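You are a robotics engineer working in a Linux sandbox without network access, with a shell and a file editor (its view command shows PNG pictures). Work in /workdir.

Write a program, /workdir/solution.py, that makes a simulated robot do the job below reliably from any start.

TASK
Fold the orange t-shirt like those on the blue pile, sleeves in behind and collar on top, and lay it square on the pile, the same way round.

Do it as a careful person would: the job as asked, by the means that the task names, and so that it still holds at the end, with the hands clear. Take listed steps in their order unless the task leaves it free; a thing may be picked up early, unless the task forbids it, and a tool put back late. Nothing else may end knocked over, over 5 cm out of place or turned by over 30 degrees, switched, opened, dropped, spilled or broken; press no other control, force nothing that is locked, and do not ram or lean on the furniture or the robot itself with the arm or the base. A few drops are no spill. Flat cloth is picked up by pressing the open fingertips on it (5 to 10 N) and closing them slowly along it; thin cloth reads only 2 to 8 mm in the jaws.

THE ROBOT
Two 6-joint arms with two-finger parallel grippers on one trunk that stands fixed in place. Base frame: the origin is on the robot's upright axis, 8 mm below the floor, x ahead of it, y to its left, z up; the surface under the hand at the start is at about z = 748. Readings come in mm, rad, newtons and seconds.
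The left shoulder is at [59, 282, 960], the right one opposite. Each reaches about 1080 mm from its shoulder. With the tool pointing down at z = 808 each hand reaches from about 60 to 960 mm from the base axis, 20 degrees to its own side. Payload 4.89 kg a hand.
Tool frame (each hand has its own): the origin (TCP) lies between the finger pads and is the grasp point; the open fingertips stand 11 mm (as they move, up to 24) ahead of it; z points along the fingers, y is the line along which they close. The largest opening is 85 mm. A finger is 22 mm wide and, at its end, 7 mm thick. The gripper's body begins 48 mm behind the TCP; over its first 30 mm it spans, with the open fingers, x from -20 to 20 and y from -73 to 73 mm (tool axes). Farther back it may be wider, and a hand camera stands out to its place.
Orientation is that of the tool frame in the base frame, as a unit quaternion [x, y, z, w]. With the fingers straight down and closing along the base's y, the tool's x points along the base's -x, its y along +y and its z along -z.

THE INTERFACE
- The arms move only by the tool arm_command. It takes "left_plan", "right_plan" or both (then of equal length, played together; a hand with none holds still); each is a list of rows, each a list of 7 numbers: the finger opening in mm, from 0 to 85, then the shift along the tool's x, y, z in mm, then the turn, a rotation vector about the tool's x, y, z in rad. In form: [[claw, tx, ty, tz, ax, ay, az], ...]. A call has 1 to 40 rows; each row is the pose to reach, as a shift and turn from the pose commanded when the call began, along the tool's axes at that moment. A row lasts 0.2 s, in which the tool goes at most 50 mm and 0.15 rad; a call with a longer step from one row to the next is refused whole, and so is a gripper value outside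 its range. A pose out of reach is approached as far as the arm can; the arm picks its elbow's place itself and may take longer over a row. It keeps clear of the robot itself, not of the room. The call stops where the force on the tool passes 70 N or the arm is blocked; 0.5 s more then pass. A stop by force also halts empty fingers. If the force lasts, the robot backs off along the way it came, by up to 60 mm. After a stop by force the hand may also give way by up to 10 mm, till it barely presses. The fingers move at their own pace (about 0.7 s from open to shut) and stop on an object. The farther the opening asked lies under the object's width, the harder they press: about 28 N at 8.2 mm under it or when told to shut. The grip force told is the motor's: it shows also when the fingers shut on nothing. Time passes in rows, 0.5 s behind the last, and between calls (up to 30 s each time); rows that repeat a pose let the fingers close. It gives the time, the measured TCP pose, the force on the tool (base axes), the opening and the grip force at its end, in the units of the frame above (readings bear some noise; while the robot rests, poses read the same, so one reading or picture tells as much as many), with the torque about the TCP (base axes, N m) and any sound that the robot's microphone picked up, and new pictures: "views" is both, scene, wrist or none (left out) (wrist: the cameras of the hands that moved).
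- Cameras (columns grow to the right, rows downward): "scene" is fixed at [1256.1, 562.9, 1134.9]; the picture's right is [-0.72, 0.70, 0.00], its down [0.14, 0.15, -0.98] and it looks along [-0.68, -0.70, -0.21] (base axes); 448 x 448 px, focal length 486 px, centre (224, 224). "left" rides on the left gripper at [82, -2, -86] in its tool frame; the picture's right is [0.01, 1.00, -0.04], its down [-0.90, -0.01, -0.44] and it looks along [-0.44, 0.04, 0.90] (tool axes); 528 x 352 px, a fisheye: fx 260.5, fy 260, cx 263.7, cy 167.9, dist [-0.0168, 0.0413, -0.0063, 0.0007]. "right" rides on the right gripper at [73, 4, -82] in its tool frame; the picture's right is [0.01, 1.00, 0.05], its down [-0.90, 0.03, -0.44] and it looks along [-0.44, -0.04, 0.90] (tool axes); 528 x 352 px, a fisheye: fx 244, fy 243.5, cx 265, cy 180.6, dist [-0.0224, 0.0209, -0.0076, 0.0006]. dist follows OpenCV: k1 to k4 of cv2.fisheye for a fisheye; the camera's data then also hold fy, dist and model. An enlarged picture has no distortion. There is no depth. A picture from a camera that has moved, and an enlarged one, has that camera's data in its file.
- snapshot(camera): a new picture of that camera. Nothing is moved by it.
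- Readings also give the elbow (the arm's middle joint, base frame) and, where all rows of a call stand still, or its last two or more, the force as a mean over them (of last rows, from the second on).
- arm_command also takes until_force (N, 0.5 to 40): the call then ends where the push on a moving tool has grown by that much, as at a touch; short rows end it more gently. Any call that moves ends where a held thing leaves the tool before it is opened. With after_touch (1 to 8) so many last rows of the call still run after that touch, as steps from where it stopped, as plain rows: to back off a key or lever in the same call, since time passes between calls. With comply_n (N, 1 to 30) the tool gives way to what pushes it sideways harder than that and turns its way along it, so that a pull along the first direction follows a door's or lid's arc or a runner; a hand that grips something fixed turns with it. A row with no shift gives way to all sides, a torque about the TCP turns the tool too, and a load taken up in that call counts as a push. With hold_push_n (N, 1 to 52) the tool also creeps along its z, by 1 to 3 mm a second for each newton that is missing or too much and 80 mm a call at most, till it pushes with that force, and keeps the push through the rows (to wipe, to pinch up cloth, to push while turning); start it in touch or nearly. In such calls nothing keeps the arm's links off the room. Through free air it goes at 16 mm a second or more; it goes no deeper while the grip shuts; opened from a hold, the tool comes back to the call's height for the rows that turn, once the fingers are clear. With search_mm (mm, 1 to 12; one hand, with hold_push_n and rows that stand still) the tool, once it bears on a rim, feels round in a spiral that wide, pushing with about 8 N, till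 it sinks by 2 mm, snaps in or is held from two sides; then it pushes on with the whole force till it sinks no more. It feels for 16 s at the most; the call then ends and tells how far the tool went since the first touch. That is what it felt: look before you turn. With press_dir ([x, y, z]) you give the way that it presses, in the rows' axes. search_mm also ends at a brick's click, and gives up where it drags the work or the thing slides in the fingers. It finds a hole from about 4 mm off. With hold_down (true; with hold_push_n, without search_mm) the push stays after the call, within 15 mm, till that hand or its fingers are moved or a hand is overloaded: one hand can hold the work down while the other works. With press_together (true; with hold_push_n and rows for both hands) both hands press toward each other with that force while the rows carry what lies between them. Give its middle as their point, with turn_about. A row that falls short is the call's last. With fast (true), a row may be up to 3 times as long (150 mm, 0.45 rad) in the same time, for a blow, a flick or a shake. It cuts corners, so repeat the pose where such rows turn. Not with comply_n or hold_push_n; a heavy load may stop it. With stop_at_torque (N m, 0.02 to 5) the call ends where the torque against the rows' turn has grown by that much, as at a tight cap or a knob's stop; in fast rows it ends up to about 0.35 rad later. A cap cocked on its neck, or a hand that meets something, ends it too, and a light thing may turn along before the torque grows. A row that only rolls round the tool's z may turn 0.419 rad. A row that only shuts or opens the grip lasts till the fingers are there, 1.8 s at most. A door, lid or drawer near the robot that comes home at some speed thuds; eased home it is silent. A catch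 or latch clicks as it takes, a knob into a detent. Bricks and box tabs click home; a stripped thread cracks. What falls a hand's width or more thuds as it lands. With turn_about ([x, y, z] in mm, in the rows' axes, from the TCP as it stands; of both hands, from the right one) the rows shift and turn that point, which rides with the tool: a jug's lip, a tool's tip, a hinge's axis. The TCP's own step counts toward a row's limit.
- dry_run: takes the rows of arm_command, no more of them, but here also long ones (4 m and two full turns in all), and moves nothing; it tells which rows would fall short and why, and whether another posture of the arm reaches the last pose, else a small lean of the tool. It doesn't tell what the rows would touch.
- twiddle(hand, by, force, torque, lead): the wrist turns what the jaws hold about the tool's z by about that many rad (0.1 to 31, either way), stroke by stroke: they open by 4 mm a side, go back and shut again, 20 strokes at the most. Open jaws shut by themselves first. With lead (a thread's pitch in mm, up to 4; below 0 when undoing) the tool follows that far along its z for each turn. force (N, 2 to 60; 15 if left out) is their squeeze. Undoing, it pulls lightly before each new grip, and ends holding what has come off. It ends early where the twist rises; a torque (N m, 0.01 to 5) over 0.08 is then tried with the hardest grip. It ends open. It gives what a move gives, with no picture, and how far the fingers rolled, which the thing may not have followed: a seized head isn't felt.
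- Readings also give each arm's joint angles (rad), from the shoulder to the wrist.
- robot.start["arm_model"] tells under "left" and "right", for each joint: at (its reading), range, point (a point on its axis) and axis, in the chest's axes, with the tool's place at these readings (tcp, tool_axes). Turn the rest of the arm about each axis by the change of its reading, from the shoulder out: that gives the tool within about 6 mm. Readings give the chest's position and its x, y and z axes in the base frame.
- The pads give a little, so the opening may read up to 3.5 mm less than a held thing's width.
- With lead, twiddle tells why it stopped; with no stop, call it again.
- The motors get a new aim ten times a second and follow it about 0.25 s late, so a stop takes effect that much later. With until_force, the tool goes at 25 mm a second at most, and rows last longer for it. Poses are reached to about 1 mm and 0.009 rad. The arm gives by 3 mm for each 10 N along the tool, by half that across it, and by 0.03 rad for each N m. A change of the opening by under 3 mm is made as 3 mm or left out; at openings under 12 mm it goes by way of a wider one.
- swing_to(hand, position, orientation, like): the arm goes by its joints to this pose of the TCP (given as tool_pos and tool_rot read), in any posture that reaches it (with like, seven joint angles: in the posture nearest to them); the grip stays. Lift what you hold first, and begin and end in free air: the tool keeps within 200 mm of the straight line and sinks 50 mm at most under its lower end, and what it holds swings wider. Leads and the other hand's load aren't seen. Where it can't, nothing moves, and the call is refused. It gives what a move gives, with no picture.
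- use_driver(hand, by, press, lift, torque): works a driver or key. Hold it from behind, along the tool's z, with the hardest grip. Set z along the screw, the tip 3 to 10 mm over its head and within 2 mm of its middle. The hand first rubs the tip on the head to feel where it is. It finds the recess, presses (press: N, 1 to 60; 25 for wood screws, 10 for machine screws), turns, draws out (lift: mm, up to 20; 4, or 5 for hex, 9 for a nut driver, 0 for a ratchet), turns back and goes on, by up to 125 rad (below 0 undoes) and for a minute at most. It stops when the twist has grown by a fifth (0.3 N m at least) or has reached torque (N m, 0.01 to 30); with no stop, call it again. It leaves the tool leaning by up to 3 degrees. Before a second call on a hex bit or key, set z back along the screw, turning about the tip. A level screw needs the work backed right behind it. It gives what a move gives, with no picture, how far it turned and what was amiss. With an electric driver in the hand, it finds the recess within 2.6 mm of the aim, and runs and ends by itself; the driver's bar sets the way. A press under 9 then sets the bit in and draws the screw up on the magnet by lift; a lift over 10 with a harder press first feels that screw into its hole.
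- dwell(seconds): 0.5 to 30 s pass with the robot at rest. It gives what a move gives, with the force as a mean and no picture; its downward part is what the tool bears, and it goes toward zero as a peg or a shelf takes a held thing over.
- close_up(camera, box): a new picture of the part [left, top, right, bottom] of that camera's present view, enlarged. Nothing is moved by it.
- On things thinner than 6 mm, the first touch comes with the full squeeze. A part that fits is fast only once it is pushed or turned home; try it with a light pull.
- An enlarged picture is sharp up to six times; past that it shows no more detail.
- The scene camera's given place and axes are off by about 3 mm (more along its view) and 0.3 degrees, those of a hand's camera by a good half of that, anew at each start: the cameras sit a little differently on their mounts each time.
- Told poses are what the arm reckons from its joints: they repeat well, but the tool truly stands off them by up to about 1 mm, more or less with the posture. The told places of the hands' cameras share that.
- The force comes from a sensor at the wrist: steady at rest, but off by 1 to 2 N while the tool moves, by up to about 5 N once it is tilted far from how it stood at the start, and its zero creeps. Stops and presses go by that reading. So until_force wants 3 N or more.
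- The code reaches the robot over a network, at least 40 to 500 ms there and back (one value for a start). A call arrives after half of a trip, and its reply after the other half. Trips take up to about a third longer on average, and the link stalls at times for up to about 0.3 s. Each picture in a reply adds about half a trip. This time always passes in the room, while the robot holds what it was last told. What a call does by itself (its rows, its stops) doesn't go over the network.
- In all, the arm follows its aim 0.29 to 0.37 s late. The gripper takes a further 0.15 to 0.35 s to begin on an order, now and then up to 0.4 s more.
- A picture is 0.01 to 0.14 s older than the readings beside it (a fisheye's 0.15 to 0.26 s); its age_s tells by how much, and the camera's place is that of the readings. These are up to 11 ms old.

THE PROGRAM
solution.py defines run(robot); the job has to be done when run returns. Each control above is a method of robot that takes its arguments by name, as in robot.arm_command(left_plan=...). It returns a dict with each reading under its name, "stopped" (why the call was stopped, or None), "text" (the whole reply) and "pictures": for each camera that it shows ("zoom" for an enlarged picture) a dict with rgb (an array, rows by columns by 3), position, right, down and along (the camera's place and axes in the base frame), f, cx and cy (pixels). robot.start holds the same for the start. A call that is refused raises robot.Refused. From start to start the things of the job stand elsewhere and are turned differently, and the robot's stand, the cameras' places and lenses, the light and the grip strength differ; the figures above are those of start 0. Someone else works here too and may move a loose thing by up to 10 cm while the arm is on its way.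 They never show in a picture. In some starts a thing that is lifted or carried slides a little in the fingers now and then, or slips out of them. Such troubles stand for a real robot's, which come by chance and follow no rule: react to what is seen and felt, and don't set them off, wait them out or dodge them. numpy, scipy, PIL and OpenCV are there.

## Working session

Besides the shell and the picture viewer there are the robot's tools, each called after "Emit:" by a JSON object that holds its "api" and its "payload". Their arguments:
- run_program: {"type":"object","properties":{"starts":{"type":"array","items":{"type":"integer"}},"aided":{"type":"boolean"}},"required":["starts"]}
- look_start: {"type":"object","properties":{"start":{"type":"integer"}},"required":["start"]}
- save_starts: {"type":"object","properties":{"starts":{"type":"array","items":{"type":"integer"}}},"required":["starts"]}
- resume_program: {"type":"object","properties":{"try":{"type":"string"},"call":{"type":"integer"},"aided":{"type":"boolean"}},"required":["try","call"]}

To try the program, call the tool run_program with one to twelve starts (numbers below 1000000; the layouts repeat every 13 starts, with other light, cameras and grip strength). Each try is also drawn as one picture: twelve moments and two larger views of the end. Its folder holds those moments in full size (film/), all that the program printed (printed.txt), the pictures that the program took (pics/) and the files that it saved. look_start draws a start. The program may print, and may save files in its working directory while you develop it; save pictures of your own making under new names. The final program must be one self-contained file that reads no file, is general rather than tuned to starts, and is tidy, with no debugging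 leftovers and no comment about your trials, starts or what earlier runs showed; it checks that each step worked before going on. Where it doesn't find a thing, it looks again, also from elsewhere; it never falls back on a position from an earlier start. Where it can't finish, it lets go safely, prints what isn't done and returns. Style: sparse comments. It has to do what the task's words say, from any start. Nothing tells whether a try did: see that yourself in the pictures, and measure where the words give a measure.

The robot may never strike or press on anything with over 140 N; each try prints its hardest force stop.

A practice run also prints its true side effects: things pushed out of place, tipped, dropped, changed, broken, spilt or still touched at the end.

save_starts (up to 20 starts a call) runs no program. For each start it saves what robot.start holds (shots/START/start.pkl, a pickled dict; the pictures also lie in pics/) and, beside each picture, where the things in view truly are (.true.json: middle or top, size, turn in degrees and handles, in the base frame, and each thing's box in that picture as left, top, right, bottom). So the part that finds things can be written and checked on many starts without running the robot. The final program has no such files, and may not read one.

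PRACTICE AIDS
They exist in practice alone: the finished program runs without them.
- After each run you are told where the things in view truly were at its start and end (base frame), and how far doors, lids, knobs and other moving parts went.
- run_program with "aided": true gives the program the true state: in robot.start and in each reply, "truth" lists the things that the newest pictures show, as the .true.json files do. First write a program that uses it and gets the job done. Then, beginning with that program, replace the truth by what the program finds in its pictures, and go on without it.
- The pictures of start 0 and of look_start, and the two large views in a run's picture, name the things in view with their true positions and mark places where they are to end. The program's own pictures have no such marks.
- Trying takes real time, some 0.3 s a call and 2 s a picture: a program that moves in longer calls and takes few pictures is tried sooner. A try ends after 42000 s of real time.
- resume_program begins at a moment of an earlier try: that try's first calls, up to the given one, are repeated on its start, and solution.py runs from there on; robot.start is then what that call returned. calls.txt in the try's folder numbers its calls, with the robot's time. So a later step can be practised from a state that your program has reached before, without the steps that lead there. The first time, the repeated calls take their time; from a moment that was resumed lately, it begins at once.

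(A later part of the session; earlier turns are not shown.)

```bash
cd /workdir && ls && wc -l src/* solution.py && ls runs | grep 051
```

```text
dev
fin.sh
final_044.py.txt
final_051.py.txt
lg.sh
mk.sh
mv.sh
pics
runs
shots
solution.py
sp.sh
src
src_036
src_037
src_041
src_043
src_044
src_050
src_051
st.sh
start0
    66 src/a_geo.py
    52 src/b_kin.py
   217 src/c_arms.py
   190 src/d_see.py
   234 src/e_shirt.py
   184 src/f_eyes.py
   404 src/g_cloth.py
   332 src/h_job.py
  1661 solution.py
  3340 total
051_start2002
051_start2003
051_start2004
051_start2005
051_start2006
051_start2007
051_start2008
051_start2009
051_start2010
051_start2011
051_start2012
051_start2013
```

```bash
cd /workdir && python3 dev/take.py '051*' | tail -3 && python3 dev/piles.py '051*' | tail -20
```

```text
2002 52 pile [216, 181] size [233, 193] far/left [15, 2] near/right [4, 11] turn -3 {}
2003 53 pile [217, 182] size [216, 197] far/left [7, 8] near/right [-3, 18] turn -4 {'its collar is off the middle': 4}
2003 54 pile [217, 182] size [216, 197] far/left [7, 8] near/right [-3, 17] turn -4 {}
2004 52 pile [220, 183] size [224, 196] far/left [1, 7] near/right [1, 7] turn -1 {}
2005 48 pile [220, 185] size [231, 195] far/left [5, 1] near/right [5, 9] turn 0 {}
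2006 53 pile [219, 184] size [226, 209] far/left [2, 15] near/right [3, 13] turn -2 {'it is too large': 0}
2006 54 pile [219, 184] size [228, 200] far/left [3, 5] near/right [3, 14] turn -2 {}
2007 48 pile [220, 184] size [225, 200] far/left [4, 3] near/right [2, 13] turn 0 {}
2008 57 pile [219, 184] size [230, 218] far/left [5, 29] near/right [6, 5] turn -1 {'it is too large': 9}
2008 58 pile [219, 184] size [231, 212] far/left [4, 15] near/right [8, 13] turn -2 {'it is too large': 3}
2008 59 pile [219, 184] size [232, 210] far/left [4, 8] near/right [9, 18] turn -2 {'it is too large': 1}
2009 48 pile [218, 183] size [220, 194] far/left [4, 3] near/right [0, 17] turn -5 {}
2009 49 pile [218, 183] size [222, 186] far/left [2, -6] near/right [2, 9] turn 0 {}
2010 48 pile [218, 184] size [208, 209] far/left [-4, 13] near/right [-5, 11] turn 1 {'it is too large': 0}
2011 61 pile [220, 181] size [233, 191] far/left [4, 16] near/right [14, 6] turn 7 {}
2011 62 pile [220, 181] size [235, 182] far/left [6, 4] near/right [13, 6] turn 5 {}
2012 57 pile [218, 183] size [220, 205] far/left [-5, 21] near/right [11, 3] turn 3 {}
2012 58 pile [218, 183] size [222, 194] far/left [-3, 9] near/right [11, 5] turn 3 {}
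2013 44 pile [219, 183] size [218, 212] far/left [-4, 20] near/right [4, 9] turn 0 {'it is too large': 4}
2013 45 pile [219, 183] size [221, 203] far/left [-1, 4] near/right [3, 15] turn 0 {}
```

View /workdir/pics/m.png

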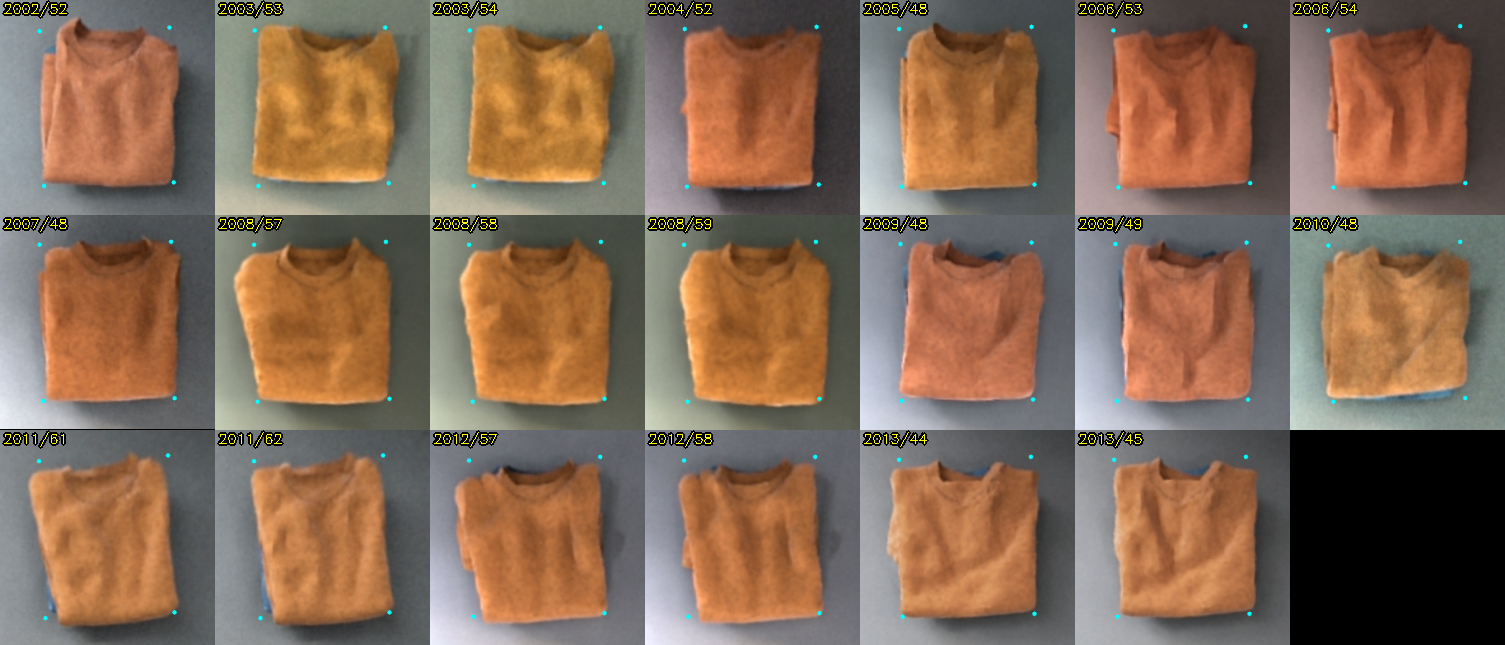

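```bash
cd /workdir && cat src/h_job.py
```

```text
# ---------------------------------------------------------------- the job

STATIONS = np.array([-360.0, -285.0, -210.0, -140.0, -90.0])  # places along the shirt, from its collar


class Job:
    """Each step begins with a fresh look. The shirt is folded face down, with its collar toward the robot."""

    def __init__(self, robot):
        self.bench = Bench()
        self.arms = Arms(robot, self.bench)
        self.eyes = Eyes(robot, self.arms, self.bench)
        self.hands = Hands(self.arms, self.bench)
        self.step, self.sides, self.half = self.survey, [], None
        self.heap_turned, self.face_up, self.flaws = False, False, {}
        self.shakes = self.strokes = self.misfolds = self.tucks = self.lifts = self.fresh_starts = 0

    def survey(self):
        self.eyes.find_bench()
        self.half = self.bench.pile.size[1] / 2 - 1
        self.step = self.spread

    def look(self, height=5.0):
        sight = self.eyes.look(height)
        if np.mean(self.bench.pile.inside(sight.cloth) > 0) > 0.08:
            self.step = self.inspect
            raise Setback("the shirt has come to lie on the pile")
        return sight

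    def spread(self):
        sight = self.look()
        frame = sight.fit(PATTERN)
        if sight.match(frame) > 0.5:
            sight.complete(sight.trunk(frame))
        known = sight.match(frame) > 0.3
        collar = known and sight.match(frame, SHOULDERS) > 0.55
        hem = (known and sight.match(frame, HEM) > 0.5) or (collar and abs(frame.angle) < 0.8 and sight.cut.sum() > 30)
        self.face_up |= collar and sight.neckline(frame) > 0.21
        face_down = collar and not self.face_up
        cover = np.sort(sight.inside(frame.place(TRUNK)))
        flat = sight.match(frame) > 0.55 and cover[0] > -25 and cover[1] > max(6 - 2 * self.shakes, -12)
        ready = face_down and flat and self.misfolds < 3
        pleats = 2 * BODY - sum(sight.edges(frame, STATIONS[:3]).values())
        askew = wrap(np.pi - frame.angle)
        mark(f"m={sight.match(frame):.2f} h={sight.match(frame, HEM):.2f} s={sight.match(frame, SHOULDERS):.2f} n={sight.neckline(frame):.2f} t={sight.inside(frame.place(TRUNK)).min():.0f}\n", (frame.place(PATTERN), (0, 255, 0), 1))
        if collar and self.face_up and abs(frame.angle) > 0.8:
            self.hands.swivel(sight, -frame.angle)
        elif face_down and abs(askew) < 0.5 and self.smooth(sight, frame, pleats):
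            return
        elif ready and abs(askew) < 0.5:
            self.sides = []
            self.fold_side(sight, sight.spine(self.half, []))
        elif ready and abs(askew) < 1.5:
            self.hands.swivel(sight, askew)
        elif hem and abs(frame.angle) < 1.9:
            self.shake_out(sight, frame, [(-LENGTH, BODY), (-LENGTH, -BODY)], 1)
        elif collar and abs(askew) < 1.5:
            self.shake_out(sight, frame, [(-42, 125), (-42, -125)], -1)
        else:
            self.open_heap(sight)

    def smooth(self, sight, frame, pleats):
        """Strokes the shirt apart if lengthwise pleats take that much from its width at the stations."""
        if self.strokes < 2 and np.median(pleats) > 11 and pleats.max() < 90:
            for a in (*STATIONS[np.argsort(-pleats)], *STATIONS[3:]):
                spots = [(a, side * (min(edge[0], BODY + 30) - 45)) for side, edge in sight.edges(frame, [a]).items()]
                legs = self.hands.plan_stretch(frame.place(spots), pleats.max() + 16)
                if legs:
                    mark("smooth", (frame.place(spots), (255, 0, 0), 5))
                    self.strokes += 1
                    self.hands.slide(legs)
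                    return True
        return False

    def open_heap(self, sight):
        arms, hands, tips = self.arms, self.hands, sight.tips()
        frame = Frame(sight.middle, 0.0)
        if norm(tips[0] - tips[1]) < 330 and not self.heap_turned:
            after = Frame(np.array([140.0, self.bench.lane]), wrap(np.pi / 2 - bearing(tips[0] - tips[1])))
            legs = arms.easiest([way for h in HANDS for way in hands.plan_slide({h: sight.middle}, frame, after, 85.0)])
            self.heap_turned = True
            if legs:
                return hands.slide(legs, 50.0)
        if sight.area > 55000:
            sleeve, corners = sight.sleeve(), sight.near_corners()
            if sleeve is not None and self.shakes % 4 < 3:
                tips = sleeve
            elif self.shakes % 2 and norm(corners[0] - corners[1]) > 170:
                tips = corners
        self.shake_out(sight, frame, frame.own(tips), 0)

    def shake_out(self, sight, frame, points, inward):
        """Hangs the shirt up by two points of the frame and lays it out again.

        Inward is 1 at the hem, -1 at the shoulders and 0 where the points are just the ends of a bundle.
        """
        hands = self.hands
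        points = np.array(points, float)
        grips = frame.own(np.array([sight.snap(p, INSET) for p in frame.place(points)]))
        mark(f"hold {inward}", (frame.place(grips), (255, 0, 0), 5))

        def from_edge(f):
            """How far the points lie from the bench's edge or, less a finger's room, from the things on it."""
            room = self.bench.grid.sample(self.bench.room, f.place(points))
            return min(f.place(points)[:, 0].min(), room.min() - 15)

        def spots(f):
            pair = f.place(grips)
            return dict(zip(HANDS, pair[np.argsort(-self.bench.world(xyz(pair, 0.0))[:, 1] - pair[:, 1])]))

        def spare(f):
            return min(self.arms.spare(h, p) for h, p in spots(f).items())

        def plan(f):
            if from_edge(f) > 14 and spare(f) > 0:
                middle = f.place(frame.own(sight.middle))
                return hands.plan_hold(spots(f), {h: inward * towards(f.angle) if inward else unit(middle - p)
                                                  for h, p in spots(f).items()})

        legs = plan(frame)
        if legs is None:
            return hands.bring(sight, frame, lambda f: max(0, 50 - spare(f)) + 2 * max(0, 45 - from_edge(f)), plan)
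        widest = {1: 2 * (BODY - INSET) + 6, -1: 260.0, 0: 500.0}[inward]
        self.face_up, self.strokes, self.misfolds = False, 0, 0
        hands.lay_out(hands.hold_up(legs, widest), 450.0)
        self.heap_turned, self.shakes = False, self.shakes + 1

    def fold_on(self):
        """Checks the side folds by the shirt's width, and makes the next fold."""
        sight = self.look(8.0)
        for sides in (self.sides, self.sides[:-1]):
            frame = sight.spine(self.half, sides)
            waist, chest = sight.edges(frame, range(-240, -401, -40)), sight.edges(frame, range(-70, -191, -30))
            misfit = waist[1] + waist[-1] - (2 * BODY - len(sides) * (BODY - self.half))
            mark(f"{misfit.round().astype(int).tolist()}{[chest[s].max() for s in sides]}\n".replace(" ", ""), (frame.place([(a, b * self.half) for a in range(0, -440, -8) for b in (-1, 0, 1)]), (0, 255, 0), 1))
            if sides and np.sort(abs(misfit))[-2] < 32 and all(chest[side].max() < self.half + 35 for side in sides):
                self.sides = sides
                return (self.fold_side if len(sides) < 2 else self.fold_half)(sight, frame)
        self.step, self.misfolds = self.spread, self.misfolds + 1

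    def fold_side(self, sight, frame):
        hands, moves = self.hands, {}
        wide = sum(np.clip(sight.edges(frame, [-70])[side][0] - self.half, -8, 15) for side in self.sides)
        grips = ((-128, 235), 16.0 + 8 * len(self.sides), 8 - 1.2 * wide), ((22 - LENGTH, BODY), 11.0, -8)
        for side in {1, -1} - set(self.sides):
            moves[side] = []
            gather = 5 * side * np.sign(frame.own(self.bench.pile.middle)[1])  # carrying narrows the side toward the pile
            for point, height, slack in grips:
                a, b = frame.own(sight.snap(frame.place(np.multiply(point, [1, side])), INSET))
                moves[side].append(((a, b), (a, side * (2 * self.half + slack + gather) - b), height))

        def paths(f, side):
            return [arc(f.place(start), f.place(end), height) for start, end, height in moves[side]]

        def lack(f):
            return max(0, 45 - max(hands.reach(paths(f, side)) for side in moves)) + 0.6 * max(0, 20 - f.origin[0])

        def plan(f, slack=0.5):
            for side in sorted(moves, key=lambda side: -hands.reach(paths(f, side))):
                legs = hands.plan_fold(paths(f, side), opening=32.0, slack=slack)
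                if legs:
                    return side, legs

        square = plan(frame)
        found = square or plan(frame, 1.5)
        if found is None:
            mark("bring")
            return hands.bring(sight, frame, lack, plan, lambda f: plan(f, 1.5))
        pull = None if square or hands.pulls else hands.plan_pull(sight, frame, lack, plan)
        if pull:
            mark("bring2")
            return hands.slide(pull)
        mark("side", ([found[1][k][h].tip for h in HANDS for k in (2, -1)], (255, 0, 0), 5))
        self.sides.append(found[0])
        self.step = self.fold_on
        if hands.fold(found[1], 12.0, 1.7, doubled=12.0) and len(self.sides) == 2:
            hands.pat(frame, [(-55, self.half - 36, 5), (-55, 36 - self.half, 5), (-132, -22, 7), (-132, 22, 7)])

    def fold_half(self, sight, frame):
        hands, hem = self.hands, sight.hem(frame)
        across = [side * (edge[0] - 16) for side, edge in sight.edges(frame, [-75]).items()]
        starts = np.array([(np.clip(sight.extent(frame, (-90, b), (1, 0)) - 103, -55, -28), b) for b in across])
        ends = hem + starts * [-1, 1] - [20, np.mean(across)]

        def paths(f, drag):
            return [arc(f.place(start), f.place(end), 22.0, drag) for start, end in zip(starts, ends)]

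        def drags(f):
            """The pulls that bring the hem within reach, best first; the fold should stay on the bench."""
            crease = f.place(hem + [200, 0])[0]
            return sorted(np.arange(0.0, crease + 40, 15.0), key=lambda drag: max(0, 45 - hands.reach(paths(f, drag)))
                          + 0.3 * abs(crease - drag - 90))

        def lack(f):
            return max(0, 20 - hands.reach(paths(f, drags(f)[0]))) + 2 * max(0, 55 - f.place(starts)[:, 0].min())

        def plan(f):
            for drag in drags(f)[:4] if f.place(starts)[:, 0].min() > 33 else ():
                legs = hands.plan_fold(paths(f, drag), opening=46.0, dip=0.15, slack=0.3)
                if legs:
                    return legs, f._replace(origin=f.place(drag * unit((starts - ends).mean(0))))

        def drift():
            view = self.eyes.glance(drawn.place(hem))
            view.complete(view.trunk(drawn, self.half, self.sides))
            off = view.hem(drawn) - hem
            mark(f"drift {off.round()}"); peek(hands, "top", ("scene", "left", "right"))
            return turned(off, drawn.angle) * (abs(off) < [70, 35]).all()

        found = plan(frame)
        if found is None:
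            mark("bring")
            return hands.bring(sight, frame, lack, plan)
        mark("half", (frame.place(np.vstack([starts, ends])), (255, 0, 0), 5))
        legs, drawn = found
        self.step = self.press
        if not hands.fold(legs, 28.0, 2.8, drift=drift):
            self.step = self.fold_on

    def press(self):
        """Checks the folded shirt's shape, and presses its creases."""
        sight, pile = self.look(12.0), self.bench.pile
        packet = sight.packet(pile.angle)
        mark(f"{packet.size.round()} {packet.angle:.2f} {sight.area / packet.size.prod():.2f}")
        if packet.size[0] > LENGTH - 60:
            self.step = self.fold_on
            return
        if (packet.size > pile.size + 45).any():
            return self.start_over(sight, 0.0)
        crease = 20 - packet.size[0] / 2
        self.step = self.put_on_pile
        self.hands.pat(packet, [(crease, -48, 8), (crease, 48, 8), (20, 35, 11), (20, -35, 11)])

    def put_on_pile(self):
        self.eyes.look_at_pile()
        hands, sight, pile = self.hands, self.look(12.0), self.bench.pile
        packet = sight.packet(pile.angle)
        if self.tuck_in(sight, packet, 1):
            return
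        mark(str(sight.flaws(pile, HANGING)))
        if self.fresh_starts < 2 and not sight.cut.any() and sum(sight.flaws(pile, HANGING).values()) > 2:
            return self.start_over(sight, 0.0)
        frame = Frame(packet.middle, packet.angle)
        mark(f"{packet.size.round()} {frame.angle:.2f}"); peek(hands, "packet", ("scene",))
        side, along = -np.sign(pile.own(frame.origin)[1]), frame.own(sight.middle)[0] - 4
        rim = sight.edges(frame, along + np.arange(-84, 85, 6))[side]
        edge = np.array([along, side * rim[12:17].max()])
        bite = BITE + np.clip(abs(edge[1]) - np.percentile(rim, 30) - 4 + 14 * self.lifts, 0, 15)

        def lack(f):
            ahead, aside = abs(pile.own(f.origin))
            return max(0, ahead - 25) + 2 * max(0, 290 - aside) + 300 * max(0, abs(wrap(f.angle - pile.angle)) - 0.1)

        def plan(f):
            return lack(f) < 40 and hands.plan_stack(f, edge, bite)

        legs = plan(frame)
        if not legs:
            mark("bring")
            return hands.bring(sight, frame, lack, plan, thickness=25.0)
        mark(f"bite {bite:.0f}")
        self.step, self.lifts = self.press, self.lifts + 1
        hands.stack(legs, 4.6 if self.lifts < 3 else 1.0)
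        self.step, self.tucks = self.inspect, 0
        stations = pile.size[0] * np.linspace(-0.34, 0.33, 5)
        hands.pat(pile, [(a, 44 * k * side, 11) for k in (1, -1) for a in stations[::k]], pile.height)

    def tuck_in(self, sight, oblong, most):
        """Tucks in what sticks out a little, at most so many times; tells whether it did."""
        sides = sight.tucks(oblong)
        if not sides or self.tucks >= most or max(norm(pushes[0, 0] - pushes[0, 1]) for pushes in sides) > 68:
            return False
        mark("tuck", (oblong.place(np.vstack(sides).reshape(-1, 2)), (255, 0, 0), 3))
        self.tucks += 1
        for pushes in sides:
            self.hands.tuck(oblong, pushes, oblong.height)
        return True

    def inspect(self):
        self.step, pile = self.press, self.bench.pile
        sight, moved = self.eyes.look_on_pile()
        final(self, sight)
        self.step, self.flaws = self.inspect, sight.flaws(pile)
        guide = sight.oblong(pile.angle)._replace(height=pile.height) if self.tucks else pile  # a tuck may shift the pile
        if not moved and self.tuck_in(sight, guide, 2):
            return
        outline = pile.own(sight.outline)
        off = abs(np.array([outline.max(0), -outline.min(0)]) - pile.size / 2).max()
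        if moved or off > 24:
            self.flaws["it is not in line with the pile"] = 20 if moved else off - 24
        mark(str(self.flaws))
        if sum(self.flaws.values()) > 2 and (self.fresh_starts < 2 or off > 60):
            return self.start_over(sight, pile.height)
        self.step = None

    def start_over(self, sight, floor):
        print("The fold is not neat enough; opening the shirt again.")
        self.hands.pick_up(sight, floor)
        self.step, self.fresh_starts = self.spread, self.fresh_starts + 1
        self.shakes = self.tucks = self.lifts = 0
        self.hands.put_down()
        if floor:
            self.eyes.look_at_pile()

    def withdraw(self):
        arms = self.arms
        for move in (self.hands.put_down, lambda: self.hands.jaws(HANDS, 60.0),
                     lambda: arms.move({h: arms.rest(h) for h in HANDS}, tolerance=25)):
            with contextlib.suppress(Setback, arms.robot.Refused):
                move()


def run(robot):
    job, setbacks = Job(robot), 0
    for _ in range(85):
        try:
            job.hands.put_down()
            job.step()
        except (Setback, ValueError, robot.Refused) as trouble:
            print(f"Setback: {trouble}")
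            setbacks += 1
        if job.step is None or setbacks > 15 or job.arms.knocks > 2:
            break
    job.withdraw()
    if job.step:
        print(f"Not done: the shirt does not lie folded on the pile; gave up at the step '{job.step.__name__}'.")
    elif job.flaws:
        print(f"Not quite done: the folded shirt lies on the pile, but {' and '.join(job.flaws)}.")
    else:
        print("Done: the folded shirt lies square on the pile.")
```

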